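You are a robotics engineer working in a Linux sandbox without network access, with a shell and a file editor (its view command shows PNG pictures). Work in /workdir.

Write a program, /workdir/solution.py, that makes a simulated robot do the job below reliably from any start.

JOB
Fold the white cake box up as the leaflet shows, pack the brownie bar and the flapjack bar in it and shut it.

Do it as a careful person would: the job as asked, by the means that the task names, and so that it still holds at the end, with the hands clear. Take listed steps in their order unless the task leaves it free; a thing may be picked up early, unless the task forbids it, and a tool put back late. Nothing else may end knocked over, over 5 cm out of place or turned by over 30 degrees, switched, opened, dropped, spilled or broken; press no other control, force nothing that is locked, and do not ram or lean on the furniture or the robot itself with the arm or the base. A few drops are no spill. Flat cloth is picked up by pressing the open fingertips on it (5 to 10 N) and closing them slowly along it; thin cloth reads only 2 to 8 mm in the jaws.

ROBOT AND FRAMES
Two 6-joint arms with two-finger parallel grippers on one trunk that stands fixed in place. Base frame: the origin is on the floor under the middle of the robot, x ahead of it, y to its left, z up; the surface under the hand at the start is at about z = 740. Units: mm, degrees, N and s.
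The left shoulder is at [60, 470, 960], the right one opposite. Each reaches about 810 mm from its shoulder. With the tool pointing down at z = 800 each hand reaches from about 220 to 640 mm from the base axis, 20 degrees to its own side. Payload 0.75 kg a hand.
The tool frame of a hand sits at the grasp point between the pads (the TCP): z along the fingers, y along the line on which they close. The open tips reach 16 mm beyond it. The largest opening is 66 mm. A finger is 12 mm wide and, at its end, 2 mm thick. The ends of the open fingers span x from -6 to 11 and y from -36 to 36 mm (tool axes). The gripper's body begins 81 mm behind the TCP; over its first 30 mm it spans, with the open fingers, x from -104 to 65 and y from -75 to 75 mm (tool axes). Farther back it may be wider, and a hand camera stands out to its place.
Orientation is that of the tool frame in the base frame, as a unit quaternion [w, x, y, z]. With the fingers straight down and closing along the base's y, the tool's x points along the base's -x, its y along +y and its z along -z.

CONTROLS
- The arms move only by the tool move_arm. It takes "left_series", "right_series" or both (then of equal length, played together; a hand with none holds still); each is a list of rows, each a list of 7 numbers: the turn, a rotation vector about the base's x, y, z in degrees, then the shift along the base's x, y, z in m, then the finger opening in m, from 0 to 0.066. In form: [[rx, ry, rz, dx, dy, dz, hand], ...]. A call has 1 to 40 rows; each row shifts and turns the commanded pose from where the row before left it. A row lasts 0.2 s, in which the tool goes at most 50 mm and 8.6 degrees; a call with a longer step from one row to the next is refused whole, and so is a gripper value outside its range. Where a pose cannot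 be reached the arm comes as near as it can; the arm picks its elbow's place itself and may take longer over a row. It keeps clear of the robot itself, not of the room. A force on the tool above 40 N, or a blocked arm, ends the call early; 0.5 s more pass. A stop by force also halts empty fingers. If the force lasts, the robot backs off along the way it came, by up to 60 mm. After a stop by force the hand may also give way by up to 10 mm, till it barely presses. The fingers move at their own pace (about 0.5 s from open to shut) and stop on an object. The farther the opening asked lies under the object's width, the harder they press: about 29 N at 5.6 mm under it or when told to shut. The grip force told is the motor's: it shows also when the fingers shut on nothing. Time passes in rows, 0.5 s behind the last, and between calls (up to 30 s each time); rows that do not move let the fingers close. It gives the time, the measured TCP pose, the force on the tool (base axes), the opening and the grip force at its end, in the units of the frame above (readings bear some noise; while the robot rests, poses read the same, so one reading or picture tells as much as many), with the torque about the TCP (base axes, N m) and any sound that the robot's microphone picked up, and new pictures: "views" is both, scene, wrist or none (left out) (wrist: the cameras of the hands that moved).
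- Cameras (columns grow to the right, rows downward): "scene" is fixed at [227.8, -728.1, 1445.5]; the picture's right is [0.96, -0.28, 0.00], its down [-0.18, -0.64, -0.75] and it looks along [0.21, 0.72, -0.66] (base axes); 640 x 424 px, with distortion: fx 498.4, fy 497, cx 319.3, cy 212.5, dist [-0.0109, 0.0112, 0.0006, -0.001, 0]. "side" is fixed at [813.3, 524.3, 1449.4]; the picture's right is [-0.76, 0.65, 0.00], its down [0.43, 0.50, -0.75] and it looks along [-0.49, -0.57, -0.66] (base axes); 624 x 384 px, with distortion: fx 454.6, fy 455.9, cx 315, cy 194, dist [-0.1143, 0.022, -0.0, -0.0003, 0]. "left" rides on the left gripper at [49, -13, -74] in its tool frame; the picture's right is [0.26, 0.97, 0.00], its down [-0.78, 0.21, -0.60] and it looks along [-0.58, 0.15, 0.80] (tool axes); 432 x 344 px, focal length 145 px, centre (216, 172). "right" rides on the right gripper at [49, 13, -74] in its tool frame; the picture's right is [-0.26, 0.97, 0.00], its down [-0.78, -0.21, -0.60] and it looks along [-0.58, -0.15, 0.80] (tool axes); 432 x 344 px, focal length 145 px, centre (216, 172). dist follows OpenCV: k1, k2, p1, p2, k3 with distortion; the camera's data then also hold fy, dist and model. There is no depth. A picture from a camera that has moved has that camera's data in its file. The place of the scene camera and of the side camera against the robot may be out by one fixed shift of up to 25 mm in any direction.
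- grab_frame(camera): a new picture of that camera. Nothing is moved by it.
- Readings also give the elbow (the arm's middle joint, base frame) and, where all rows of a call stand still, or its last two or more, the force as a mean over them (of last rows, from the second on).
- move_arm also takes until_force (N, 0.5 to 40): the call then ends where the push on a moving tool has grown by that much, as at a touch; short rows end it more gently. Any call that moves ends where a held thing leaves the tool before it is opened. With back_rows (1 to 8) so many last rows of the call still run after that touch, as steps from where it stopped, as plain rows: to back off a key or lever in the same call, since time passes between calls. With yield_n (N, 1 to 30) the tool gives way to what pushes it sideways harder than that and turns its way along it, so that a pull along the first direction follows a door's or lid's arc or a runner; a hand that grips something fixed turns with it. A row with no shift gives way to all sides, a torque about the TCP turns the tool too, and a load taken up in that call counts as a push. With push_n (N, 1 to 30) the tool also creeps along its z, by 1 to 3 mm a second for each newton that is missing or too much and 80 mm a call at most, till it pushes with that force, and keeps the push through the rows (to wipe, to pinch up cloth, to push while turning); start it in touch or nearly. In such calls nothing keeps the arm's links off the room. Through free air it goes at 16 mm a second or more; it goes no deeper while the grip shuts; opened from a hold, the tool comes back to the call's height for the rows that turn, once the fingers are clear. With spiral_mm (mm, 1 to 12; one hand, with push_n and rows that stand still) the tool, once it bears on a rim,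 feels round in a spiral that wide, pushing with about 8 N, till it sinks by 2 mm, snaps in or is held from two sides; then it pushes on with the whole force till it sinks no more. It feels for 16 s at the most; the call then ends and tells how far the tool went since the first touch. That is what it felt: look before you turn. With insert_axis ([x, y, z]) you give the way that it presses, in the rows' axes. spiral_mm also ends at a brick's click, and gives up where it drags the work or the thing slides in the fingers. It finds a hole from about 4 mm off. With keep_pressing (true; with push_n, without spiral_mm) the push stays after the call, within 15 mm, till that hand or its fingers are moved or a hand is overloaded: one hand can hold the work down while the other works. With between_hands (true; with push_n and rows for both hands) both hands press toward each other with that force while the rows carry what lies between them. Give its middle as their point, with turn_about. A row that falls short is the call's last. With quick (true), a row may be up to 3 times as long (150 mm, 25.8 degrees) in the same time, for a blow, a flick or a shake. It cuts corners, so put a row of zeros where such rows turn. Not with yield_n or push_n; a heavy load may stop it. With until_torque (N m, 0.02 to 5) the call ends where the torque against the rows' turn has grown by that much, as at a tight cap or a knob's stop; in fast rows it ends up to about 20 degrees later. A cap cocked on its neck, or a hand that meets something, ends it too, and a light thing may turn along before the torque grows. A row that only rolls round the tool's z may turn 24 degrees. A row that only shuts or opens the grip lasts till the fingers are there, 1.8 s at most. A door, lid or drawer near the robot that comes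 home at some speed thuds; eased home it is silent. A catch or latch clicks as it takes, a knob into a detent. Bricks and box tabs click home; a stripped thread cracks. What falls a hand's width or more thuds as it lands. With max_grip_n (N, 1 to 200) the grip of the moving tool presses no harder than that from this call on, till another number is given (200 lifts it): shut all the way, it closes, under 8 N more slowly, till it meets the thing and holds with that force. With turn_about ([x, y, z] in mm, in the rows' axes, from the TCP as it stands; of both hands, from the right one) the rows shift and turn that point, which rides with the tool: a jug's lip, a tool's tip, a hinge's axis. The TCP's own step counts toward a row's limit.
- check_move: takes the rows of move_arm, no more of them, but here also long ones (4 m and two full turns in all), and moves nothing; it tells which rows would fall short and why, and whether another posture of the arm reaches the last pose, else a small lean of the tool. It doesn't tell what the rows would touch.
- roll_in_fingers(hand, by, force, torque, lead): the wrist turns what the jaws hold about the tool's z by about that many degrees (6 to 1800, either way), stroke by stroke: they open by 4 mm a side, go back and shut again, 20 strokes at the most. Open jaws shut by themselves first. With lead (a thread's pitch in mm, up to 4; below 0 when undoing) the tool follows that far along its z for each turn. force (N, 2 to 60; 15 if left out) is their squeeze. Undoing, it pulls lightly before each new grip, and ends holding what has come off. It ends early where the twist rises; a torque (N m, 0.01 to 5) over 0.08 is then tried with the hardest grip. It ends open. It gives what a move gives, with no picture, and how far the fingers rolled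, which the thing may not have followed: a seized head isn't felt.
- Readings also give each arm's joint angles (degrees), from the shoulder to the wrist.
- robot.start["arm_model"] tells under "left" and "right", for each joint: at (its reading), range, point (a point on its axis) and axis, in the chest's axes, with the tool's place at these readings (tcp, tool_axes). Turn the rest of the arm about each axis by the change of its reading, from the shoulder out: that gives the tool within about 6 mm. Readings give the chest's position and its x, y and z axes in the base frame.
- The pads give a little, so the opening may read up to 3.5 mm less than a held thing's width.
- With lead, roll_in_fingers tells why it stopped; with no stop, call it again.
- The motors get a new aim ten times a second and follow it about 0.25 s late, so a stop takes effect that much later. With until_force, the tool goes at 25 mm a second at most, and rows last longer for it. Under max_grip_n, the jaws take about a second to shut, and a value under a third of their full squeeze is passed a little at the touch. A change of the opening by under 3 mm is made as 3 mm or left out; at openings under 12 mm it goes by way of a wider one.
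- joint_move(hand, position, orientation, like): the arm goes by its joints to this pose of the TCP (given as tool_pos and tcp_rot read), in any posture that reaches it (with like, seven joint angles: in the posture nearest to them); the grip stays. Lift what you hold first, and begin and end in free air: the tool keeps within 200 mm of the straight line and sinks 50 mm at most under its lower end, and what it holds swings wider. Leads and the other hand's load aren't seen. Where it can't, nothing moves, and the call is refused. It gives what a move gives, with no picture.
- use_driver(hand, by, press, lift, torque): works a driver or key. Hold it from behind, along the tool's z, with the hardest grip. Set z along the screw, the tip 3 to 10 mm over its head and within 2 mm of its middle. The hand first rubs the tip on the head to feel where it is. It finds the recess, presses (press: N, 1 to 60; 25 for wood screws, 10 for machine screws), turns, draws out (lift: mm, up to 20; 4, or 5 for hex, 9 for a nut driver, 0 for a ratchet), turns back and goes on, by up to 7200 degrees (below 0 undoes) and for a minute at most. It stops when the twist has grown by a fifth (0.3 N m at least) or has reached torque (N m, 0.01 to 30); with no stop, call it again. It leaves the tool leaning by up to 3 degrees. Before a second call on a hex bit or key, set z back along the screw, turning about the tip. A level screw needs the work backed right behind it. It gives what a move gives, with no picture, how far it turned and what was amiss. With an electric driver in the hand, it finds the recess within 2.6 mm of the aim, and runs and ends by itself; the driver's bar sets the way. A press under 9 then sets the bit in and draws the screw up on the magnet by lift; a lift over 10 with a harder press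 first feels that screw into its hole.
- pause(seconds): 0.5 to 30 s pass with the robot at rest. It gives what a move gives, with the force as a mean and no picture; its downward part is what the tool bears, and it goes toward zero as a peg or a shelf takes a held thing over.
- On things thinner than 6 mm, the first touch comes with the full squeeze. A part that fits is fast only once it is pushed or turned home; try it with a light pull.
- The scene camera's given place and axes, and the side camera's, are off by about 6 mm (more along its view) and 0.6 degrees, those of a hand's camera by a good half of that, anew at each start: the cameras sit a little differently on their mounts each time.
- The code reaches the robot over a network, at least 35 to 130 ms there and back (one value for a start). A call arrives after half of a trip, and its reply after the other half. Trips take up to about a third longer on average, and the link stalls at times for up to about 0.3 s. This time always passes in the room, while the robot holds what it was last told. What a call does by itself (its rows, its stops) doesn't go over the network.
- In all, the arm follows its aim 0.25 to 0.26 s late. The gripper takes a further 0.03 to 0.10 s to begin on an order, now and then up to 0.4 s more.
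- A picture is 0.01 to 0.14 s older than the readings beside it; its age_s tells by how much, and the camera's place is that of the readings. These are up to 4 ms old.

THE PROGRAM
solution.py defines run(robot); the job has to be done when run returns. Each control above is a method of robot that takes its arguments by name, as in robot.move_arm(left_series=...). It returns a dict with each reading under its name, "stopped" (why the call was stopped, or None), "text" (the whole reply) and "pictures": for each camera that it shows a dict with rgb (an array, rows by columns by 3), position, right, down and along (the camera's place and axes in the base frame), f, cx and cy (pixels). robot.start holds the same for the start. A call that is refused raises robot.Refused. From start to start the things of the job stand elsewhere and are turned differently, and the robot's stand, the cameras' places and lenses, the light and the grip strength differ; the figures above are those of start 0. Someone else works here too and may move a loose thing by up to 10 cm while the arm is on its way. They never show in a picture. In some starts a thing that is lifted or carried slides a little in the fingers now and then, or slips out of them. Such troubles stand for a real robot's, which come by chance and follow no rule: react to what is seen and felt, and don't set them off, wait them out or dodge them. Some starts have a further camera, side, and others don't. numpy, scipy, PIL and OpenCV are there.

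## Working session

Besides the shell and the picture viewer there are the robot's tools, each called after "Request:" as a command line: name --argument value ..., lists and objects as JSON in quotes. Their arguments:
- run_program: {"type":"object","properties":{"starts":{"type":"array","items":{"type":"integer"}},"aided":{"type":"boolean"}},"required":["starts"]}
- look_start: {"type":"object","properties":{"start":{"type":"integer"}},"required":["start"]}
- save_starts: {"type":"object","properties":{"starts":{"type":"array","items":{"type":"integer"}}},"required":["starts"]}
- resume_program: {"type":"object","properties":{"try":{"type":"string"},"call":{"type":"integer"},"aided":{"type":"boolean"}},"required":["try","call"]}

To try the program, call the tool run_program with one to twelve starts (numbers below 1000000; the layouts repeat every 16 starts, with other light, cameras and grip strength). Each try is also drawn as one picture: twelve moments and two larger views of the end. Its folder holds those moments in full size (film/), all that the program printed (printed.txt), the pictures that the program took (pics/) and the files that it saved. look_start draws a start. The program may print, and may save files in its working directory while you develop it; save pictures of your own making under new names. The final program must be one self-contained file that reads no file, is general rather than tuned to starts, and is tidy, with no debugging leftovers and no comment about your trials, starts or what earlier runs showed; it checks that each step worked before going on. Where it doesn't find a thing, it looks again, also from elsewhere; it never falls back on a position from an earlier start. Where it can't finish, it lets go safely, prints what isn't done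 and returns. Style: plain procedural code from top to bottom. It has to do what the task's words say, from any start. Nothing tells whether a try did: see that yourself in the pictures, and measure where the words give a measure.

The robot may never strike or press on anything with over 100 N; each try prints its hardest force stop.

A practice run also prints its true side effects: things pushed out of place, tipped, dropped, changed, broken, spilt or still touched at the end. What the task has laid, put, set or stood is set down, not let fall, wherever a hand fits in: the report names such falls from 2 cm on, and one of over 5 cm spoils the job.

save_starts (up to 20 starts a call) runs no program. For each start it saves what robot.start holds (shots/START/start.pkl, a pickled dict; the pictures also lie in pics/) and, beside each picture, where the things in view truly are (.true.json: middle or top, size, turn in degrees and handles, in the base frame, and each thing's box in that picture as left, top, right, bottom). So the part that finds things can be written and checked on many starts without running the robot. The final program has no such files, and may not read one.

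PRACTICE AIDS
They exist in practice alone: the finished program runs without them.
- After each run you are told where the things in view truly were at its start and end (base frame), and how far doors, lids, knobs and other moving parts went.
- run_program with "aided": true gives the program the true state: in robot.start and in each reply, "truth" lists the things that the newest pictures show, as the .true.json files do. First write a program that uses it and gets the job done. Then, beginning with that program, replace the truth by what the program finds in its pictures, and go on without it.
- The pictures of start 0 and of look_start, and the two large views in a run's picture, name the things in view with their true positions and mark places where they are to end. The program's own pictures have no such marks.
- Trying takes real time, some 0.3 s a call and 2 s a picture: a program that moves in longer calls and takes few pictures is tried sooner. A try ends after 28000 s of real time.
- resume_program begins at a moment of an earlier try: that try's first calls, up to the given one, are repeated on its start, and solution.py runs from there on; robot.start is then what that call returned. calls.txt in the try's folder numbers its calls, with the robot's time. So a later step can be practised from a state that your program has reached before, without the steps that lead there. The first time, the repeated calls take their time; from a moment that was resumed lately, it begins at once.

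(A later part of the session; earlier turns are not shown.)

```bash
cd /workdir; cat src/5run.py; cat dev2.py
```

```text
# ---------------------------------------------------------------- the job

ATTEMPTS = 12
# Each part of the job with its steps; a step looks first, acts, and returns whether it has worked.
JOB = [("finding the flat box", [(calibrate, SURVEY[::2]), (choose_places,)]),
       ("sliding it to where both hands reach it", [(bring_blank,), (calibrate, SURVEY), (move_on, "sides")]),
       ("raising its sides", [(step, ("side", side)) for step in (lift_flap, fold_flap) for side in (-1, 1)]),
       ("folding its ears in", [(fold_ear, 1, -1), (fold_ear, -1, -1), (move_on, "front"),
                                (fold_ear, 1, 1), (fold_ear, -1, 1)]),
       ("raising its front wall", [(lift_flap, "inner"), (lift_flap, "inner"), (raise_front,)]),
       ("locking its inner wall", [(roll_front,)]),
       ("raising its back wall", [(move_on, "lid"), (lift_flap, ("wing", -1)), (lift_flap, ("wing", 1)),
                                  (lift_flap, "flap"), (raise_back,)]),
       ("folding the lid's wings and flap", [(fold_flap, ("wing", -1)), (fold_flap, ("wing", 1)), (fold_flap, "flap"),
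                                             (stand_lid,)]),
       ("packing the brownie bar", [(pack, "brownie", 22)]),
       ("packing the flapjack bar", [(pack, "flapjack", -40)]),
       ("shutting the box", [(shut,)])]


def back_off():
    """Let go of whatever the fingers touch, and take both hands out of the way."""
    for _ in range(3):
        try:
            low = [hand for hand in HANDS if tip_of(hand)[2] < TABLE + 200]
            for hand in low:
                bear(hand, 0)
                grip(hand, min(66, state[hand]["width"] + 15) if state[hand]["width"] > 2 else 0)
            if low:
                move(**{hand: drawn_back(hand) for hand in low}, step=12)
            rest(*HANDS)
            return
        except (Failed, state["robot"].Refused) as trouble:
            print("Backing off:", trouble)


def carry_out(step, *arguments):
    """Repeat a step till it has worked; back off whenever it is cut short, and put the box back if it was pushed away."""
    state["firmness"] = 1.0
    for state["attempt"] in range(ATTEMPTS):
        try:
            if state["part"]:
                place_box(max(-6, 12 - 4 * state["attempt"]))
            if step(*arguments):
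                return True
        except (Failed, state["robot"].Refused) as trouble:
            print("Cut short in %s:" % step.__name__, trouble)
            back_off()
            if "sides" in state:
                find_box_again()
    return False


def run(robot):
    set_up(robot)
    for index, (_, steps) in enumerate(JOB):
        if not all(carry_out(*step) for step in steps):
            back_off()
            print("Not done: " + ", ".join(part for part, _ in JOB[index:]) + ".")
            return
    print("The box is folded, packed and shut.")


# ---------------------------------------------------------------- development harness
import pickle, time
np.set_printoptions(precision=1, suppress=True, linewidth=250)
OUT = open('out.txt', 'w'); LOG = []; NCALL = [0]; TRUTH = {}; KEEP = [True]; PEAK = [0, '']; G = globals()
def say(*a):
    OUT.write(' '.join(f'{x:.2f}' if isinstance(x, (float, np.floating)) else str(x) for x in a) + '\n'); OUT.flush()
def truth(r):
    t = r.get('truth', [])
    if isinstance(t, dict): t = t['things']
    return {a['name'].replace('white cake box ', '').replace('white cake ', ''): a for a in t}
SHORT = {'right side': 'RS', 'left side': 'LS', 'right front ear': 'RFE', 'left front ear': 'LFE', 'right back ear': 'RBE', 'left back ear': 'LBE', 'front wall': 'FW', 'wall top': 'WT', 'inner wall': 'IW', 'back wall': 'BW', 'lid': 'LID', 'right lid wing': 'RW', 'left lid wing': 'LW', 'lid flap': 'LF'}
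NAME = {'RS': ('side', -1), 'LS': ('side', 1), 'RFE': ('ear', -1, 1), 'LFE': ('ear', 1, 1), 'RBE': ('ear', -1, -1), 'LBE': ('ear', 1, -1), 'FW': 'front', 'WT': 'top', 'IW': 'inner', 'BW': 'back', 'LID': 'lid', 'RW': ('wing', -1), 'LW': ('wing', 1), 'LF': 'flap'}
BYNAME = {v: k for k, v in NAME.items()}; SHOWN = {}
def true_angles(): return {s: TRUTH[k]['now'] for k, s in SHORT.items() if k in TRUTH}
def changed():
    out = [(s, a) for s, a in true_angles().items() if abs(a - SHOWN.get(s, 0)) > 1.5]; SHOWN.update(out)
    return ' '.join(f'{s}={a:.0f}' for s, a in out)
def dbox():
    b = TRUTH.get('box')
    return f"dbox {np.r_[b['centre'][:2], (b['yaw'] + 360) % 360 - 180] - state.get('box', 0)}{' tilt %s' % b['tilt'] if b.get('tilt') else ''}" if b else ''
def where():
    global HARNESS
    import traceback
    return '>'.join(f'{f.name}:{f.lineno}' for f in traceback.extract_stack() if 'solution' in f.filename and (f.lineno < HARNESS or f.lineno > HARNESS_END) and f.name not in ('run', 'carry_out', 'send', 'move', '<genexpr>', '<module>', 'run'))
class Spy:
    def __init__(s, robot): s.robot = robot; s.start = s.last = s.arm = robot.start; s.Refused = robot.Refused
    def __getattr__(s, n):
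        def f(**k):
            r = getattr(s.robot, n)(**k); NCALL[0] += 1
            if 'left_wrist_force' in r:
                s.arm = r
                for h in HANDS:
                    F = np.linalg.norm(r[h + '_wrist_force'])
                    if F > PEAK[0]: PEAK[:] = F, h[0] + ' ' + where()
            if r.get('pictures'):
                TRUTH.update(truth(r))
                if KEEP[0]: LOG.append((NCALL[0], r, {h: state[h]['q'].copy() for h in HANDS}, state.get('box'), dict(state['folds']), where()))
            if r.get('stopped'): say('  STOP', NCALL[0], where(), r['stopped'][:95], *[np.round(r[h + '_wrist_force']) for h in HANDS])
            if r.get('heard'): say('  HEARD', NCALL[0], r['heard'], where())
            if 'short' in r.get('text', ''): say('  TEXT', NCALL[0], [l[:160] for l in r['text'].split('\n') if 'short' in l])
            s.last = r
            if HOOK[0] and n == 'move_arm': HOOK[0](r)
            return r
        return f
HOOK = [None]
def tell(tag, *hands, pic=False):
    if pic: state['robot'].grab_frame(camera='scene')
    B = place_of(state['box'])[1]; r = state['robot'].arm
    say(f"  #{NCALL[0]} {tag}", *[f"{h[0].upper()} tip={from_base(state['box'], tip_of(h))} miss={B.T @ miss_of(h)} F={(B.T @ r[h + '_wrist_force']).round()} w={state[h]['width']:.0f} g={r[h + '_grip_force']:.1f}" for h in hands], *([dbox(), changed()] if pic else []))
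def trace(*names, pic=True, views=None):
    """Log the hands after each move that is made inside these functions."""
    plain = G['move']
    def move(*a, **k):
        w = where(); on = any(n + ':' in w for n in names) and not any(n + ':' in w for n in ('travel', 'rest', 'settle'))
        if on and views and 'views' not in k: k['views'] = views
        r = plain(*a, **k)
        if on: tell(w.split('>')[-1], *[h for h in HANDS if k.get(h) is not None], pic=pic)
        return r
    G['move'] = move
def wrap(name, after):
    plain = G[name]
    def f(*a, **k):
        r = plain(*a, **k); after(r, *a, **k); return r
    f.__name__ = name; G[name] = f
SHARE = [0]
wrap('cover_of', lambda r, v, poses: SHARE.append(r[1][0] / (r[0][0] + r[1][0] + 0.02)) if len(poses) == 1 else None)
wrap('locate_box', lambda r, *c: say(f'  #{NCALL[0]} located', state['box'], dbox(), f'bare {SHARE[-1]:.3f}', *[f"{BYNAME[n]} {state['folds'][n]:.0f}/{true_angles().get(BYNAME[n], -99):.0f}" for n in c], '|', changed()))
wrap('read_ear', lambda r, v, n: say(f'  #{NCALL[0]} ear {BYNAME[n]} {r}/{true_angles().get(BYNAME[n], -99):.0f}'))
def _bar(r, views, name, *a):
    t = TRUTH.get(name + ' bar'); say(f'  #{NCALL[0]} bar', name, r[0], r[1], 'true', *([t['centre'], t['yaw'] % 180, t.get('tilt')] if t else []))
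wrap('search_bar', _bar)
wrap('plan_carry', lambda r, *a: say('  plan', r))
wrap('grip', lambda r, h, o, *f: say(f'  #{NCALL[0]} grip', where().split('>')[-1], r, state['robot'].arm[h + '_grip_force']) if o == 0 else None)
wrap('search_box', lambda r, *a: say('  SEARCH', state['box'], '->', r))
LIFT = ['']
def _tips(r, *a, **k):
    import sys
    f = sys._getframe(2)
    if f.f_code.co_name == 'lift_flap' and k.get('max_grip_n') in (6, 9):
        v = f.f_locals; LIFT[0] += f"[{v['inner_tip']() - v['landed']:.0f} w{state[v['hand']]['width'] - v['length']:.0f} g{r[v['hand'] + '_grip_force']:.0f}]"
wrap('move', _tips)
def _lift(r, n): say('  LIFT', BYNAME[n], r, LIFT[0], state['tilts'].get(n, '')); LIFT[0] = ''
wrap('lift_flap', _lift)
def print(*a): say('  PRINT', *[str(x)[:110] for x in a])
def save(name): pickle.dump((NCALL[0], {k: v for k, v in state.items() if k != 'robot'}), open(f'cp_{name}.pkl', 'wb'))
def label(step): return step[0].__name__ + ''.join(' ' + BYNAME.get(a, str(a)) for a in step[1:] if not isinstance(a, list))
def go(robot, checkpoint=None, last=99, first=None):
    robot = Spy(robot); start = 0
    if checkpoint:
        NCALL[0], d = pickle.load(open('/workdir/runs/%s/cp_%s.pkl' % checkpoint, 'rb')); state.update({'rolled': False, 'part': None, 'tilts': {}, **d}); state['robot'] = robot; [state[h]['range'].__setitem__((2, 0), 0.35) for h in HANDS]; start = checkpoint[1] + 1
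    else: set_up(robot)
    steps = [s for _, part in JOB for s in part]
    try:
        for i, step in list(enumerate(steps))[start if first is None else first:last + 1]:
            def logged(*a, f=G[step[0].__name__]):
                if state['attempt']: say('  RETRY', label(step), state['attempt'])
                return f(*a)
            PEAK[0] = 0; t = time.process_time(); ok = carry_out(logged, *step[1:]); robot.grab_frame(camera='scene'); save(i)
            say('STEP', i, label(step), 'ok' if ok else 'FAILED', f"call {NCALL[0]} t={robot.arm['t']:.0f} cpu={time.process_time() - t:.0f} peak {PEAK[0]:.0f} {PEAK[1]} |", changed(), *([state[p] for p in WORK] if i == 1 else []))
            if not ok: back_off(); break
    finally:
        say('END', ' '.join(f'{s}={a:.0f}' for s, a in true_angles().items()), *[from_base((*TRUTH['box']['centre'][:2], TRUTH['box']['yaw'] + 180), np.array(TRUTH[b + ' bar']['centre'], float)).round() for b in BARS if b + ' bar' in TRUTH])
        save('end'); pickle.dump(LOG, open('log.pkl', 'wb'))
def any_resume(robot, runs, step, last):
    """Find the checkpoint that belongs to this resumed start by its time."""
    t = robot.pause(seconds=0.5)['t'] - 0.7
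    best = min(runs, key=lambda r: abs(t - float([l for l in open(f'/workdir/runs/{r}/out.txt') if l.startswith(f'STEP {step} ')][0].split('t=')[1].split()[0])))
    say('CP', best, t); go(robot, (best, step), last=last)
def snap(tag, *hands):
    r = state['robot']; r.grab_frame(camera='scene'); r.grab_frame(camera='right'); a = true_angles()
    def tips(h):
        p, R = true_pose(state[h], state[h]['q']); w = state[h]['width'] / 2
        return ' '.join(str(from_base(state['box'], p + R @ (TIP + [0, s * w, 0]))[1:].round()) for s in (1, -1))
    say(f"  #{NCALL[0]} {tag} L {tips('left')} w={state['left']['width']:.0f} g={r.arm['left_grip_force']:.0f} F={np.round(r.arm['left_wrist_force'])} R={np.round(r.arm['right_wrist_force'])}", *[f"{k}={a[k]:.0f}" for k in ('FW', 'WT', 'IW')], dbox())
def trace_roll():
    def after(r, *a, **k):
        w = where()
        if 'roll_front' in w and not any(n + ':' in w for n in ('travel', 'rest', 'settle', 'hold')): snap(w.split('>', 1)[-1])
    wrap('move', after); wrap('grip', after)
def trace_send(name='roll_front', keys=('FW', 'WT', 'IW'), skip=('rest', 'settle', 'hold', 'locate_box')):
    plain = G['send']
    def send(series, **k):
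        w = where(); on = any(n + ':' in w for n in name.split()) and not any(n + ':' in w for n in skip)
        if on and 'views' not in k: k['views'] = 'both'
        try: return plain(series, **k)
        finally:
            if on:
                r = state['robot'].arm; a = true_angles(); B = place_of(state['box'])[1]
                p, R = true_pose(state['left'], state['left']['q']); h = state['left']['width'] / 2
                t = [from_base(state['box'], p + R @ (TIP + [0, s * h, 0])).round().astype(int) for s in (1, -1)]
                b = TRUTH['box']; d = np.r_[b['centre'][:2], (b['yaw'] + 360) % 360 - 180] - state['box']
                say(f"#{NCALL[0]} {w.split('>')[-1] if 'seat' not in w and 'pinch' not in w else w.split('>',1)[-1].replace('seat_tabs','st').replace('pinch_wall','pw')} L x{t[0][0]} {t[0][1:]}{t[1][1:]} w{2*h:.1f} g{r['left_grip_force']:.1f} F{np.round(r['left_wrist_force']).astype(int)} R{from_base(state['box'], tip_of('right')).round().astype(int)} F{np.round(r['right_wrist_force']).astype(int)}".replace('  ', ' ').replace('[ ', '['), '/'.join(f'{a[k]:.1f}' for k in keys), 'd', *d.round().astype(int), 'tilt%s' % b['tilt'] if b.get('tilt') else '')
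    G['send'] = send
```

```bash
cd /workdir; cat src/2vis.py
```

```text
# ---------------------------------------------------------------- the blank

# Box frame: origin under the middle of the floor, Y toward the front wall, X across, Z up.
CARD = 3.0
BASE = (0.0, 0.0, 0.0)                      # the pose (x, y, yaw) whose frame is the base's, lifted to the table
BAR = np.array([46.0, 100.0, 18.0])
BAR_OUTLINE = np.array([(-23, -50, 0), (23, -50, 0), (23, 50, 0), (-23, 50, 0)], float)
BAR_END = np.array([(-23, 19), (23, 19), (23, 50), (-23, 50)], float)


def panels():
    """Each panel of the flat blank: its parent, the direction away from its hinge, and its corners from the hinge round."""
    def whole(*half):
        return list(half) + [(-x, y) for x, y in half[::-1]]

    table = {"floor": (None, (0, 0), whole((81.5, -86.7), (81.5, 86.7))),
             "front": ("floor", (0, 1), whole((83.3, 86.7), (83.3, 139.7))),
             "top": ("front", (0, 1), whole((83.3, 139.7), (83.3, 146.3))),
             "inner": ("top", (0, 1), whole((79.2, 146.3), (76.1, 198.8), (62, 198.8), (62, 201.7),
                                            (28, 201.7), (28, 198.8))),
             "back": ("floor", (0, -1), whole((81.8, -86.7), (81.8, -139.7))),
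             "lid": ("back", (0, -1), whole((77.1, -139.7), (77.1, -303))),
             "flap": ("lid", (0, -1), whole((72.7, -303), (60.7, -347.9)))}
    ear = np.array([(83, 83.2), (83, 143.6), (123, 143.6), (133.1, 123.5), (133.1, 83.2)])
    wing = np.array([(77.1, -145.5), (91.7, -150.7), (106.6, -166.6), (122.4, -195.2), (122.4, -278.9), (77.1, -296.6)])
    for side in (-1, 1):
        table["side", side] = "floor", (side, 0), np.array([(81.5, -84), (135, -84), (135, 84), (81.5, 84)]) * [side, 1]
        table["wing", side] = "lid", (side, 0), wing * [side, 1]
        for end in (-1, 1):
            table["ear", side, end] = ("side", side), (0, end), ear * [side, end]
    return {name: (parent, np.array([*outward, 0.0]), np.c_[corners, np.full(len(corners), CARD / 2)])
            for name, (parent, outward, corners) in table.items()}


def border(corners, spacing=6.0):
    """Points round a panel, with the border's direction at each."""
    points, along = [], []
    for a, b in zip(corners, np.roll(corners, -1, 0)):
        length = np.linalg.norm(b - a)
        if length > 10:
            for t in np.linspace(2.5 / length, 1 - 2.5 / length, max(2, int(length / spacing))):
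                points.append(a + t * (b - a))
                along.append((b - a) / length)
    return np.array(points), np.array(along)


PANELS = panels()
BORDERS = {name: border(corners) for name, (_, _, corners) in PANELS.items()}


def place_of(pose):
    """Origin and axes of something that lies on the table at (x, y, yaw in degrees)."""
    return np.array([pose[0], pose[1], TABLE]), turn([0, 0, np.radians(pose[2])])


def to_base(pose, points):
    origin, axes = place_of(pose)
    return origin + np.asarray(points, float) @ axes.T


def from_base(pose, points):
    origin, axes = place_of(pose)
    return (points - origin) @ axes


def folded(pose, folds):
    """Origin and axes that take each panel from the flat blank to its place, with the creases at these angles."""
    places = {"floor": place_of(pose)}
    for name, (parent, outward, corners) in PANELS.items():
        if parent:
            origin, axes = places[parent]
            bent = axes @ turn(np.array([outward[1], -outward[0], 0]) * np.radians(folds.get(name, 0)))
            places[name] = origin + (axes - bent) @ corners[0], bent
    return places


# ---------------------------------------------------------------- cameras

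def sort_pixels(camera, rgb):
    """Masks of table, card and bars.  White is what the camera's pictures have mostly shown as their brightest part."""
    soft = cv2.GaussianBlur(rgb, (0, 0), 1.2)
    light, tint, blue = soft.mean(2), *np.moveaxis(np.diff(np.log(soft + 4)), 2, 0)
    bright = light > np.percentile(light, 92)
    white = np.percentile(tint[bright], 30)
    whites = state[camera].setdefault("whites", [])
    whites.append((white, np.median(blue[bright & (np.abs(tint - white) < 0.05)])))
    tint, blue = (values - cast for values, cast in zip((tint, blue), np.median(whites, 0)))
    return {"table": (tint > 0.14) & (light > 25),
            "card": (np.abs(tint) < 0.08) & (light > 0.55 * np.percentile(light, 95)),
            "pale": (np.abs(tint) < 0.08) & (light > 0.36 * np.percentile(light, 95)),
            "brownie": (tint < -0.15) & (blue > -0.3) & (light > 20),
            "flapjack": (tint < -0.06) & (blue < -0.4)}


def views_in(reply):
    """The pictures of a reply, each with its camera's data and its pixels sorted by colour."""
    views = []
    for name, picture in (reply.get("pictures") or {}).items():
        view = {key: picture[key] for key in ("f", "fy", "cx", "cy", "dist") if key in picture}
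        place = np.array(picture["position"], float)
        axes = Rotation.from_matrix(np.column_stack([picture["right"], picture["down"], picture["along"]])).as_matrix()
        if name in HANDS:
            arm = state[name]
            p, R = forward(arm, arm["q"])[:2]
            place, axes = arm.setdefault("mount", (R.T @ (place - p), R.T @ axes))
            view["q"] = arm["q"].copy()
        else:
            state.setdefault(name, {"cal": np.zeros(6)})
        rgb = np.asarray(picture["rgb"], np.float32)
        view.update(name=name, place=place, axes=axes, rgb=rgb, red=cv2.GaussianBlur(rgb[..., 0], (0, 0), 0.6))
        view.update(sort_pixels(name, rgb))
        views.append(view)
    return views


def camera_pose(view, cal=None):
    cal = state[view["name"]]["cal"] if cal is None else cal
    p, R = true_pose(state[view["name"]], view["q"], cal) if "q" in view else (np.zeros(3), np.eye(3))
    return p + R @ (view["place"] + cal[-6:-3]), R @ turn(np.radians(cal[-3:])) @ view["axes"]


def project(view, points, pose=None):
    """Pixel (column, row) of each point; far outside the picture for points behind the camera."""
    place, axes = pose or camera_pose(view)
    local = (points - place) @ axes
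    x, y = (local[..., :2] / np.maximum(local[..., 2:], 1e-3)).T
    if "dist" in view:
        k1, k2, p1, p2, k3 = view["dist"]
        r = np.minimum(x * x + y * y, 1.5)
        gain = 1 + k1 * r + k2 * r ** 2 + k3 * r ** 3
        x, y = x * gain + 2 * p1 * x * y + p2 * (r + 2 * x * x), y * gain + p1 * (r + 2 * y * y) + 2 * p2 * x * y
    return np.array([view["f"] * x + view["cx"], view.get("fy", view["f"]) * y + view["cy"]]).T - 0.5


def sample(image, pixels, order=1):
    pixels = pixels.clip(-9, 3000)
    return map_coordinates(image, [pixels[..., 1], pixels[..., 0]], output=np.float32, order=order, cval=0)


def table_grid(middle, reach, cell):
    """Points on the table round (x, y), rows along x and columns along y."""
    x, y = np.meshgrid(*(np.arange(m - r, m + r, cell) for m, r in zip(middle, reach)), indexing="ij")
    return np.dstack([x, y, np.full(x.shape, TABLE)])


def best_match(seen, grid, shapes, margin, yaws, handicap=0.0):
    """Score and pose (x, y, yaw) at which `seen` is highest inside the shapes and lowest round them."""
    cell = grid[1, 0, 0] - grid[0, 0, 0]
    reach = int((np.linalg.norm(np.vstack(shapes), axis=1).max() + margin) / cell) + 1
    seen = np.pad(seen.astype(np.float32), reach)
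    disc = cv2.getStructuringElement(cv2.MORPH_ELLIPSE, (2 * int(margin / cell) + 1,) * 2)
    best = (-np.inf, None)
    for yaw in yaws:
        inside = np.zeros((2 * reach + 1, 2 * reach + 1), np.uint8)
        for shape in shapes:
            corners = shape @ place_of((0, 0, yaw))[1][:2, :2].T / cell + reach
            cv2.fillPoly(inside, [np.round(corners[:, ::-1] * 16).astype(np.int32)], 1, shift=4)
        around = cv2.dilate(inside, disc) - inside
        pattern = (inside / inside.sum() - around / around.sum()).astype(np.float32)
        score = cv2.matchTemplate(seen, pattern, cv2.TM_CCORR) - handicap
        spot = np.unravel_index(score.argmax(), score.shape)
        if score[spot] > best[0]:
            best = (score[spot], np.array([*grid[spot][:2], yaw]))
    return best


def search_bar(views, name, near=None, floor=0.0):
    """Score (1 at best) and pose of a bar's two coloured ends; its length lies along the pose's Y.

    Where only one end shows, two poses fit alike, and the one near the expected place is taken."""
    def match(grid, yaws):
        seen, count = 0.0, 0.0
        for view in views:
            low, high = (project(view, grid + [0, 0, floor + height]) for height in (1, BAR[2] - 1))
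            colour = np.minimum(sample(view[name], low), sample(view[name], high))
            other = np.maximum(*(sample(view["table"] | view["card"], pixels) for pixels in (low, high)))
            weight = view["f"] / np.linalg.norm(grid - camera_pose(view)[0], axis=2)
            seen, count = seen + colour * weight, count + np.maximum(colour, other) * weight
        handicap = 0.0 if near is None else 0.05 * (np.linalg.norm(grid[..., :2] - near[:2], axis=2) > 50)
        return best_match(seen / (count + 0.05), grid, [BAR_END, -BAR_END], 10, yaws, handicap)

    middle, reach = ((450, 0), (330, 560)) if near is None else (near[:2], (150, 150))
    rough = match(table_grid(middle, reach, 4.0), range(0, 180, 10))[1]
    return match(table_grid(rough[:2], (75, 75), 1.0), rough[2] + np.arange(-10, 10.1, 1.0))


# ---------------------------------------------------------------- finding and measuring the box

def search_blank(views):
    """Score and rough pose of the flat blank: where its outline has card inside and table outside."""
    grid = table_grid((450, -100), (410, 700), 5.0)
    seen = sum(sample(view["card"] * 1.0 - view["table"], project(view, grid), 0) for view in views)
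    shapes = [corners[:, :2] for _, _, corners in PANELS.values()]
    return best_match(np.clip(seen, -1.5, 1.5), grid, shapes, 25, range(-80, 81, 4))


def silhouette(view, places, camera):
    """The pixels that the box covers."""
    mask = np.zeros(view["red"].shape, np.uint8)
    for name, (origin, axes) in places.items():
        corners = PANELS[name][2]
        ring = np.linspace(corners, np.roll(corners, -1, 0), 8, axis=1).reshape(-1, 3) @ axes.T + origin
        pixels = project(view, ring, camera).clip(-4000, 4000)
        cv2.fillPoly(mask, [np.round(pixels * 16).astype(np.int32)], 1, shift=4)
    return cv2.morphologyEx(mask, cv2.MORPH_CLOSE, np.ones((3, 3), np.uint8))


def find_edges(view, places, reach):
    """The points of the panels' outline that show as card against table within `reach` pixels, and where they show."""
    camera, edges = camera_pose(view), []
    covered = silhouette(view, places, camera)
    steps = np.arange(-reach - 4, reach + 4.01, 0.5)
    for name in PANELS:
        (origin, axes), (flat, along) = places[name], BORDERS[name]
        flat = flat + [0, 0, np.sign((camera[0] - origin) @ axes[:, 2] - CARD / 2)]
        pixels = project(view, origin + flat @ axes.T, camera)
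        normal = (project(view, origin + (flat + along) @ axes.T, camera) - pixels)[:, ::-1] * [-1, 1]
        normal /= np.linalg.norm(normal, axis=1)[:, None] + 1e-9
        normal *= (sample(covered, pixels - 3.5 * normal, 0) - sample(covered, pixels + 3.5 * normal, 0))[:, None]
        line = pixels[:, None] + steps[None, :, None] * normal[:, None]
        red = sample(view["red"], line)
        fitting = sample(view["table"], line[:, 16:], 0) * sample(view["card"], line[:, :-16], 0)
        drop = (red[:, 7:-9] - red[:, 9:-7]) * fitting
        k = drop.argmax(1).clip(1, drop.shape[1] - 2)
        a, b, c = (drop[np.arange(len(k)), k + i] for i in (-1, 0, 1))
        found = (b > 8) & (a > 0) & (c > 0) & (b >= a) & (b >= c)
        offset = steps[k + 8] + 0.5 * np.clip(0.5 * (a - c) / np.minimum(a - 2 * b + c, -1e-6), -1, 1)
        edges.append((name, flat[found], (pixels + offset[:, None] * normal)[found], normal[found]))
    return edges


def edge_errors(view, edges, places, cal):
    points = np.vstack([places[name][0] + flat @ places[name][1].T for name, flat, _, _ in edges])
    seen, normal = (np.vstack([edge[i] for edge in edges]) for i in (2, 3))
    return ((project(view, points, camera_pose(view, cal)) - seen) * normal).sum(1)


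ARM_DOUBT = np.array([0.5, 0.5, 0.5, 2.5, 2.5, 2.5, 0.4, 0.4, 0.4, 5, 5, 3, 4, 4, 4, 0.7, 0.7, 0.7])
CAMERA_DOUBT = np.array([15, 15, 15, 0.7, 0.7, 0.7])


def fit_box(views, reaches, creases=(), calibrate=False):
    """Fit the box's pose and the angles of some creases, and if asked the errors of arms and cameras, to the pictures.

    Returns how many edge points of each picture agree with the fit."""
    def places_at(x):
        return folded(x[:3], {**state["folds"], **dict(zip(creases, x[3:]))})

    cameras = sorted({view["name"] for view in views}) if calibrate else []
    shape = 3 + len(creases)
    sizes = np.cumsum([shape] + [len(state[camera]["cal"]) for camera in cameras])
    slots = {camera: np.arange(sizes[i], sizes[i + 1]) for i, camera in enumerate(cameras)}
    x = np.concatenate([state["box"], [state["folds"].get(name, 0) for name in creases]]
                       + [state[camera]["cal"] for camera in cameras])
    prior = np.concatenate([x[:shape], np.zeros(len(x) - shape)])
    doubt = np.concatenate([[30, 30, 10], [3] * len(creases)]
                           + [ARM_DOUBT if camera in HANDS else CAMERA_DOUBT for camera in cameras])
    for reach in reaches:
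        scale = max(0.5, reach / 6)
        found = [find_edges(view, places_at(x), reach) for view in views]
        for _ in range(3):
            H, g, agreeing = np.diag(1.0 / doubt ** 2), (x - prior) / doubt ** 2, []
            trials = [places_at(y) for y in x[:shape] + 0.01 * np.eye(shape + 1, shape, -1)]
            for view, edges in zip(views, found):
                cal, slot = (x[slots[view["name"]]], slots[view["name"]]) if calibrate else (None, np.arange(0))
                errors = np.array([edge_errors(view, edges, places, cal) for places in trials]
                                  + [edge_errors(view, edges, trials[0], cal + step) for step in 0.01 * np.eye(len(slot))])
                e, J, slot = errors[0], (errors[1:] - errors[0]).T / 0.01, np.r_[0:shape, slot]
                weight = 1 / (1 + (e / scale) ** 2) / max(1.0, scale) ** 2
                H[np.ix_(slot, slot)] += J.T @ (J * weight[:, None])
                g[slot] += J.T @ (e * weight)
                agreeing.append(int((np.abs(e) < 1.5).sum()))
            x = x - np.linalg.solve(H, g)
        state["box"] = x[:3]
        state["folds"].update(zip(creases, x[3:shape]))
        for camera in cameras:
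            state[camera]["cal"] = x[slots[camera]]
    return np.array(agreeing)


def cover_of(views, poses):
    """For each pose of the box, as it is folded now, the shares of it that fall on card and on bare table."""
    points = []
    for name, (origin, axes) in folded(BASE, state["folds"]).items():
        rim = BORDERS[name][0][::3]
        inward = PANELS[name][2].mean(0) - rim
        points.append(origin + (rim + 6 * inward / np.linalg.norm(inward, axis=1)[:, None]) @ axes.T)
    points = np.vstack(points)
    placed = np.array([points @ place_of(pose)[1].T + [*pose[:2], 0] for pose in poses])
    pixels = [project(view, placed) for view in views]
    return [np.mean([sample(view[kind], spots, 0).mean(1) for view, spots in zip(views, pixels)], 0)
            for kind in ("pale", "table")]


def search_box(views):
    """The pose, within a good hand's width of the last, at which the box covers the most card and the least table."""
    pose = state["box"]
    for steps in ((20, 20, 6), (4, 4, 1.2)):
        poses = pose + np.array(list(itertools.product(range(-7, 8), repeat=3))) * steps
        card, table = cover_of(views, poses)
        pose = poses[np.argmax(card - 5 * table)]
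    return pose


def read_creases(views, creases):
    """Set a chain of creases to the angles at which their panels cover the most card and the least bare table."""
    moving = {creases[0]}
    for panel, (parent, _, _) in PANELS.items():
        if parent in moving:
            moving.add(panel)
    options = list(itertools.product(*(range(0, 121, 30 if name in ("top", "inner") else 6) for name in creases)))
    trials = [folded(state["box"], {**state["folds"], **dict(zip(creases, angles))}) for angles in options]
    scores = -3.0 * np.abs(np.array(options) - [state["folds"].get(name, 0) for name in creases]).sum(1)
    for view in views:
        camera = camera_pose(view)
        still = silhouette(view, {panel: trials[0][panel] for panel in PANELS if panel not in moving}, camera)
        evidence = (view["pale"] * over_table(view, camera) - view["table"] * 1.0) * (1 - cv2.dilate(still, np.ones((5, 5))))
        origin, axes = trials[0][creases[0]]
        pixel = np.linalg.norm(origin + axes @ PANELS[creases[0]][2].mean(0) - camera[0]) / view["f"]
        scores += [pixel ** 2 * (evidence * silhouette(view, {panel: places[panel] for panel in moving}, camera)).sum()
                   for places in trials]
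    state["folds"].update(zip(creases, options[scores.argmax()]))


def read_ear(view, name):
    """The angle at which an ear's top edge lies along a thin brown line, as the card's cut edges show; 0 if none does."""
    rgb = cv2.GaussianBlur(view["rgb"], (0, 0), 0.7)
    rgb /= np.median(rgb[view["card"]], 0) if view["card"].any() else 255
    brown = cv2.morphologyEx(np.maximum(rgb[..., 0] - rgb[..., 2], 0), cv2.MORPH_TOPHAT, np.ones((9, 9)))
    near = np.exp(-(cv2.distanceTransform((brown < 0.06).astype(np.uint8), cv2.DIST_L2, 3) / 3) ** 2)
    corners = PANELS[name][2]
    edge = np.vstack([np.linspace(corners[4], corners[3], 9)[2:], np.linspace(corners[3], corners[2], 5)[1:]])
    best = (0.45, 0)
    for angle in range(-45, 121, 5):
        origin, axes = folded(state["box"], {**state["folds"], name: angle})[name]
        for shift in itertools.product(range(-6, 7, 2), range(-6, 7, 2), [0]):
            best = max(best, (sample(near, project(view, origin + shift + edge @ axes.T)).mean(), angle))
    return best[1]


# ---------------------------------------------------------------- the table

TABLE_GRID = table_grid((450, -50), (400, 750), 5.0)


def map_table(views, covered):
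    """Keep how far each point is from the nearest one that isn't bare table; the covered outlines count as bare."""
    votes = sum(sample(view["table"] * 1.0 - view["pale"], project(view, TABLE_GRID), 0) for view in views)
    bare = (votes > 0).astype(np.uint8)
    for outline in covered:
        corners = np.round((outline[:, :2] - TABLE_GRID[0, 0, :2])[:, ::-1] / 5).astype(np.int32)
        cv2.polylines(cv2.fillPoly(bare, [corners], 1), [corners], True, 1, 5)
    bare = cv2.morphologyEx(cv2.morphologyEx(bare, cv2.MORPH_CLOSE, np.ones((5, 5))), cv2.MORPH_OPEN, np.ones((5, 5)))
    state["room"] = 5 * (cv2.distanceTransform(bare, cv2.DIST_L2, 5) - cv2.distanceTransform(1 - bare, cv2.DIST_L2, 5))


def room_at(points):
    """Distance from these points to the end of the bare table, below zero beyond it."""
    return sample(state["room"], (points[..., :2] - TABLE_GRID[0, 0, :2])[..., ::-1] / 5)


def over_table(view, camera):
    """The pixels that would show bare table if the box were gone."""
    rows, columns = np.indices(view["red"].shape)
    rays = np.dstack([columns - view["cx"], rows - view["cy"], np.full(rows.shape, view["f"])]) @ camera[1].T
    return 1.0 * (room_at(camera[0] + rays * (TABLE - camera[0][2]) / np.minimum(rays[..., 2:], -1e-3)) > 15)
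```

```bash
cd /workdir; cat src/3bars.py; cat mont.py; sed -n 170,216p runs/151_start1018/calls.txt | tr '\n' ';'
```

```text
# ---------------------------------------------------------------- poses and looks

BARS = ("brownie", "flapjack")
# Fingertips, finger direction and closing direction of the right hand's calibration poses.
SURVEY = [((330, -180, 90), (0.2, 0.8, -1), (0, 1, 0)), ((420, -220, 130), (-0.5, 0.7, -1), (1, 0, 0)),
          ((400, -80, 100), (0, 0, -1), (1, 0, 0)), ((330, 20, 90), (0.4, -0.2, -1), (1, 1, 0)),
          ((370, -160, 100), (-0.5, -0.5, -1), (-1, 0, 0)), ((420, -80, 160), (-0.5, 0.7, -1), (-1, -1, 0)),
          ((380, 20, 160), (0.6, 0.4, -1), (-1, -1, 0)), ((350, -190, 160), (0.6, -0.6, -1), (-1, -1, 0)),
          ((330, -280, 230), (0, 0.15, -1), (0, 1, 0))]
# For each part of the work: the place of the box at which the arms reach best, the span of y in which they still
# reach, and the points of the box frame that need bare table under them (the card's corners, the hands' low parts).
FRONT_END = [(135, 144), (79, 202), (0, 215)]
LID_END = [(-135, -144), (-122, -279), (122, -279), (-61, -348), (61, -348)]
WORK = {"sides": ((390, -100), (-140, -70), FRONT_END + LID_END + [(170, -55), (175, -222), (165, -305)]),
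        "front": ((390, -10), (-30, 20), FRONT_END + LID_END + [(175, 222)]),
        "lid": ((390, 100), (75, 120), LID_END + [(-55, 70), (55, 70), (160, -268), (0, -480)])}


def at(tip, z, y, opening=0.0, finger=0, on=None):
    """A waypoint with the fingertips (or the one on this side of the jaws) at a point of the box frame."""
    origin, axes = place_of(state["box"] if on is None else on)
    R = axes @ frame(z, np.asarray(y, float))
    return origin + axes @ tip - R @ (TIP + [0, finger * opening / 2, 0]), R, opening


def mirrored(hand, tip, z, y):
    """A pose given for the right hand, as it is for this hand."""
    flip = np.array([1, 1 if hand == "right" else -1, 1])
    return flip * tip, flip * z, flip * y * flip[1]


def drawn_back(hand):
    """Waypoints that draw the fingers back the way they point."""
    p, R = state[hand]["goal"]
    return [(p + [0, 0, 8], R, None), (p + [0, 0, 30] - 60 * R[:, 2], R, None)]


def let_go(hand):
    """If the fingertips press on something, take the push off them and draw them back."""
    if state[hand]["push"].any():
        bear(hand, 0)
        move(**{hand: drawn_back(hand)}, step=12)


def rest(*hands, **options):
    """Take hands up and aside, where their cameras overlook the table."""
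    ways = {}
    for hand in hands:
        let_go(hand)
        up = raised(state[hand]["goal"], 130)
        ways[hand] = [up] + swing(hand, at(*mirrored(hand, (340, -340, 175), (0, 0.85, -1), ALONG_Y), 66, on=BASE), up)
    return move(**ways, step=35, degrees=8, **options)


def look():
    return [view for camera in ("scene", *HANDS)
            for view in views_in(take_readings(state["robot"].grab_frame(camera=camera)))]


def calibrate(poses):
    """Find the flat blank, the errors of the arms and cameras from pictures of it, and the bare table round it."""
    overview, views = views_in(rest(*HANDS, views="both")), []
    for hand in HANDS:
        for pose in poses:
            way = swing(hand, at(*mirrored(hand, *pose), 66, on=(0, -30, 0)))
            views += views_in(move(**{hand: way}, step=35, degrees=8, views="wrist"))
        overview += views_in(rest(hand, views="wrist"))
    state["box"] = search_blank(overview + views)[1]
    fit_box(overview, (20, 14, 9, 5), calibrate=True)
    agreeing = fit_box(overview + views, (20, 14, 9, 5, 3, 3), calibrate=True)
    for hand in HANDS:
        state[hand]["goal"] = true_pose(state[hand], state[hand]["q"])
    bars = [search_bar(overview, name) for name in BARS]
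    map_table(overview + views, [to_base(state["box"], corners) for _, _, corners in PANELS.values()]
              + [to_base(pose, BAR_OUTLINE) for score, pose in bars if score > 0.3])
    return np.sum(agreeing < 25) <= len(agreeing) // 5


def choose_places():
    """Settle where the box is to lie for each part of the work."""
    for part, (best, (low, high), points) in WORK.items():
        places = np.array(list(itertools.product(range(best[0], best[0] + 16, 5), range(low, high + 1, 5))))
        lacking = np.maximum(10 - room_at(places[:, None] + np.array(points)), 0)
        state[part] = np.array([*places[np.argmin((lacking ** 2).sum(1) + 0.1 * ((places - best) ** 2).sum(1))], 0.0])
    return True


def locate_box(*creases):
    """Look where the box lies and how a chain of creases stands; returns the first one's angle."""
    views = look()
    if creases:
        read_creases(views, creases)
    fit_box(views, (14, 8, 4, 3), creases)
    # The right camera sees a raised lid from below, where it takes on the table's colour.
    card, table = cover_of(views[:2] if "back" in state["folds"] else views, [state["box"]])
    if table / (card + table + 0.02) > 0.11 + 0.02 * state["attempt"]:
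        raise Failed("the box isn't where it was")
    return state["folds"][creases[0]] if creases else None


def find_box_again():
    """Search for the box round its last place, and keep the pose that more of its edges agree with."""
    views, fits = look(), []
    for state["box"] in (state["box"], search_box(views)):
        fits.append((fit_box(views, (14, 8, 4, 3)).sum(), *state["box"]))
    state["box"] = np.array(max(fits)[1:])


def lies_at(pose, within, degrees):
    return np.all(np.abs(state["box"] - pose) < [within, within, degrees])


# ---------------------------------------------------------------- the bars

BAR_GRIP = 3.5      # N, well under what dents cake


def overlook(point):
    """A picture from the left hand, as nearly over this point as it reaches with ease."""
    shoulder = state["left"]["point"][1][:2]
    tip = shoulder + (point[:2] - shoulder) * min(0.95, 560 / np.linalg.norm(point[:2] - shoulder))
    return views_in(travel("left", at((*tip, 130), (0.1, -0.15, -1), ALONG_Y, 66, on=BASE), 130, views="wrist"))


def find_bar(name, views):
    """Pose of a bar, from these pictures if they show it clearly, or else from over the likely places."""
    score, pose = search_bar(views, name)
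    for point in (pose, state["box"], (350, 300), (550, 250), (500, 0)):
        if score > 0.55:
            break
        score, pose = max((score, pose), search_bar(overlook(np.array(point)), name), key=lambda match: match[0])
    if score < 0.4:
        raise Failed("the %s bar isn't seen" % name)
    return pose


def over_bar(pose, height, lean, opening=66):
    """Waypoint of a hand across a bar, with a lean across and along it and its lowest corner at this height."""
    return at((0, 0, height + 25 * abs(lean[0]) + 4 * lean[1]), (lean[0], -lean[1], -1), ALONG_X, opening, on=pose)


def plan_carry(pose, goals):
    """The hand, the way round and the lean with which a bar and one of the goals are reached."""
    for hand, across, along in itertools.product(HANDS, (0, 0.12, -0.12), (0, 0.3, 0.55, 0.85)):
        def rolls(places):
            found = [(place, [posture(hand, over_bar(place, height, (across, along))) for height in (5, 75)])
                     for place in places]
            return [(abs(q[0][5] - 0.5), place) for place, q in found if all(a is not None and a[2] > 0.4 for a in q)]

        ends = [rolls([place + [0, 0, half] for place in places for half in (0, 180)]) for places in ([pose], goals)]
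        if all(ends):
            return (hand, *(min(end, key=lambda option: option[0])[1] for end in ends), (across, along))
    return None


def holds_bar(hand):
    return 34 < state[hand]["width"] < 50


def set_down(hand, goal, lean, height, floor):
    """Carry the bar in the fingers to a pose at this height, and lower it onto what lies there."""
    up = raised(state[hand]["goal"], height)
    move(**{hand: [up] + [raised(step, height) for step in swing(hand, over_bar(goal, height, lean, 0), up)]}, step=20)
    settle(hand, within=2)
    if not holds_bar(hand):
        raise Failed("a bar slipped out of the fingers")
    move(**{hand: over_bar(goal, 4 + floor, lean, 0)}, step=6, free=False)


def carry_bar(name, pose, goals, floor=0.0, height=15.0):
    """Pick a bar up lightly and set it down at a goal.

    One that is out of reach is only drawn nearer, and nothing is done if it isn't found under the hand."""
    for _ in range(4):
        plan = plan_carry(pose, goals)
        if plan is None:
            fetch_bar(pose)
            return
        hand, pose, goal, lean = plan
        hover = over_bar(pose, 36, lean)
        if np.linalg.norm(hover[0] - state[hand]["goal"][0]) > 40:
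            rest(HANDS[hand == "left"])
            travel(hand, hover, 90)
        score, seen = search_bar(views_in(move(**{hand: swing(hand, hover)}, views="wrist")), name, pose)
        seen[2] = pose[2] + (seen[2] - pose[2] + 90) % 180 - 90
        agrees, pose = np.abs(seen - pose).max() < 8, seen
        # An upright hand sees both ends of a bar under it; a new place is not taken on one end alone.
        if score < (0.28 if agrees or lean[1] > 0.5 else 0.55):
            return
        if agrees:
            break
    else:
        return
    move(**{hand: over_bar(pose, 28, lean)})
    settle(hand, within=2)
    move(**{hand: over_bar(pose, 5, lean)}, step=8)
    grip(hand, 0, BAR_GRIP)
    if holds_bar(hand):
        try:
            set_down(hand, goal, lean, height, floor)
        except Failed:
            if holds_bar(hand):
                set_down(hand, pose, lean, height, 0)
            raise
    grip(hand, 55 if floor else 66)
    move(**{hand: raised(state[hand]["goal"], 80)}, step=12)


def fetch_bar(pose):
    """Draw a bar that is too far off to be gripped toward the left arm, with the fingertips lightly on its near end."""
    shoulder = np.array([*state["left"]["point"][1][:2], TABLE])
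    spot = min((to_base(pose, (0, end, 0)) - shoulder for end in (-37, 37)), key=np.linalg.norm)
    away, far = unit(spot), np.linalg.norm(spot)

    def fingers(distance, height, press=0.0):
        z = DOWN + np.interp(distance, (560, 680, 720, 745), (0.3, 0.7, 1.0, 1.3)) * away
        return *at((*(shoulder + distance * away)[:2], height), z, np.cross(away, DOWN), on=BASE), press * DOWN

    rest("right")
    travel("left", fingers(far, 45), 110)
    move(left=fingers(far, 28))
    settle("left", within=2)
    pull = [fingers(far - way, BAR[2], min(4.0, 2.0 + 0.5 * state["attempt"])) for way in range(0, 91, 15)]
    move(left=[fingers(far, BAR[2])] + pull + [fingers(far - 90, 45)], step=5, free=False)


def hindrance(poses, other, margin):
    """For each pose of a bar, how far it reaches into the work's room, toward the other bar or off the bare table."""
    corners = np.array([to_base(pose, BAR_OUTLINE) for pose in poses])
    depth = 0
    for box, across, ahead in ((state["box"], 160, 225), (state["front"], 190, 285)):
        local = from_base(box, corners)
        depth = np.maximum(depth, np.minimum(across - np.abs(local[..., 0]), ahead - local[..., 1]).max(1) + margin)
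    if not margin:
        return depth
    crowding = np.maximum(115 - np.linalg.norm(poses[:, :2] - other[:2], axis=1), 0)
    return depth + 3 * crowding + 3 * np.maximum(15 - room_at(corners).min(1), 0)


def clear_bars():
    """Put the bars that lie where the box is worked on aside, and bring far ones within reach."""
    spots = np.array(list(itertools.product(range(280, 641, 15), range(60, 401, 15), (90, 60, 120, 30, 150))), float)
    spots = spots[np.abs(np.linalg.norm(spots[:, :2] - state["left"]["point"][1][:2], axis=1) - 450) < 170]
    for _ in range(9):
        views = views_in(rest(*HANDS, views="both"))
        bars = {name: find_bar(name, views) for name in BARS}
        for name, other in (BARS, BARS[::-1]):
            costs = hindrance(spots, bars[other], 12)
            best = np.argsort(costs + np.linalg.norm((spots - [450, 320, 90]) * [0.03, 0.03, 0.02], axis=1))[:3]
            if hindrance([bars[name]], bars[other], 0)[0] > costs[best].max() or not plan_carry(bars[name], spots[best]):
                carry_bar(name, bars[name], spots[best])
                break
        else:
            break
    rest(*HANDS)


# ---------------------------------------------------------------- sliding the flat blank

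def slide(goal, spots):
    """Press the shut fingers on spots of the card and slide it to a pose."""
    leans = {"left": (0.1, -0.45, -1), "right": (0, 0.1, -1)}

    def fingers(pose, height, force=(0, 0, 0)):
        return {hand: (*at((*to_base(pose, (*spot, 0))[:2], height), leans[hand], ALONG_Y, on=BASE), force)
                for hand, spot in spots.items()}

    start = state["box"].copy()
    for hand, pose in fingers(start, 30).items():
        travel(hand, pose)
    locate_box()
    start = state["box"].copy()
    move(**fingers(start, 12), step=8)
    move(**fingers(start, 2), step=5, free=False)
    # A short way is lost in the joints' give, so it is made longer by a detour.
    middle = (start + goal) / 2 + [0, 25 * (np.linalg.norm((goal - start)[:2]) < 40), 0]
    path = [fingers(start, 2, 14 * DOWN)]
    for a, b in ((start, middle), (middle, goal)):
        count = int(np.abs((b - a) / [12, 12, 3]).max()) + 2
        path += [fingers(pose, 2, 6 * unit([*(b - a)[:2], 0]) + 14 * DOWN) for pose in np.linspace(a, b, count)[1:]]
    move(**{hand: [poses[hand] for poses in path + [fingers(goal, 3), fingers(goal, 12)]] for hand in spots}, free=False)
    state["box"] = goal.copy()
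    move(**fingers(goal, 70), step=15)


def bring_blank():
    """Slide the flat blank to its first work place, with the bars out of its way."""
    clear_bars()
    locate_box()
    if not lies_at(state["sides"], 10, 3):
        box = state["box"]
        spots = [(0, y) for y in range(165, -286, -15) if to_base(box, (0, y, 0))[0] > min(285, box[0] - 1)]
        way, shoulder = np.linspace(box, state["sides"], 21), state["left"]["point"][1]
        beyond = np.array([np.linalg.norm((to_base(pose, (*spots[0], 0)) - shoulder)[:2]) - 645 for pose in way])
        if beyond[0] > 0:
            slide(box + [*unit((state["sides"] - box)[:2]) * (beyond[0] + 30), 0], {"right": (0, 0)})
        else:
            slide(way[beyond <= 0][-1], {"left": spots[0], "right": spots[-1]})
        rest(*HANDS)
        locate_box()
    return lies_at(state["sides"], 10 + state["attempt"], 3 + 0.4 * state["attempt"])
import sys,cv2,numpy as np
# mont.py out cols scale files...
out,cols,sc=sys.argv[1],int(sys.argv[2]),float(sys.argv[3])
ims=[]
for f in sys.argv[4:]:
    crop=None
    if '@' in f: f,c=f.split('@'); crop=list(map(int,c.split(',')))
    im=cv2.imread(f)
    if crop: im=im[crop[1]:crop[3],crop[0]:crop[2]]
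    im=(255*(im/255.)**0.7).astype('u1')
    im=cv2.resize(im,None,fx=sc,fy=sc,interpolation=cv2.INTER_CUBIC if sc>1 else cv2.INTER_AREA)
    cv2.putText(im,f.split('/')[-1][:-4],(3,12),0,0.42,(0,255,255),1); ims.append(im)
h=max(i.shape[0] for i in ims); w=max(i.shape[1] for i in ims)
M=np.zeros((h*((len(ims)+cols-1)//cols),w*cols,3),'u1')
for k,i in enumerate(ims): M[k//cols*h:k//cols*h+i.shape[0],k%cols*w:k%cols*w+i.shape[1]]=i
cv2.imwrite(out,M)
170 401.1 s pause;171 403.1 s move_arm;172 404.9 s move_arm;173 408.7 s move_arm;174 408.8 s grab_frame;175 408.9 s grab_frame;176 409.0 s grab_frame;177 411.3 s move_arm;178 414.7 s move_arm;179 416.1 s move_arm;180 417.1 s move_arm;181 418.5 s move_arm;182 419.5 s move_arm;183 421.9 s move_arm;184 427.9 s move_arm;185 428.0 s grab_frame;186 428.1 s grab_frame;187 428.2 s grab_frame;188 435.6 s move_arm;189 435.7 s grab_frame;190 435.8 s grab_frame;191 435.9 s grab_frame;192 437.4 s move_arm;193 438.4 s move_arm;194 439.8 s move_arm;195 440.7 s move_arm;196 443.1 s move_arm;197 449.4 s move_arm;198 449.4 s grab_frame;199 449.5 s grab_frame;200 449.6 s grab_frame;201 451.6 s move_arm;202 456.8 s move_arm;203 456.9 s grab_frame;204 457.0 s grab_frame;205 457.1 s grab_frame;206 458.4 s move_arm;207 459.4 s move_arm;208 461.0 s move_arm;209 462.4 s move_arm;210 463.8 s move_arm;211 465.2 s move_arm;212 466.6 s move_arm;213 467.6 s move_arm;214 469.0 s move_arm;215 470.0 s move_arm;216 472.4 s move_arm;
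```

```bash
cd /workdir; P=runs/151_start1018/pics; python3 mont.py v/m.png 3 1.0 $P/194_scene.png $P/195_left.png $P/196_right.png $P/205_scene.png $P/206_left.png $P/207_right.png $P/216_scene.png $P/217_left.png $P/218_right.png
```

```text
(no output)
```

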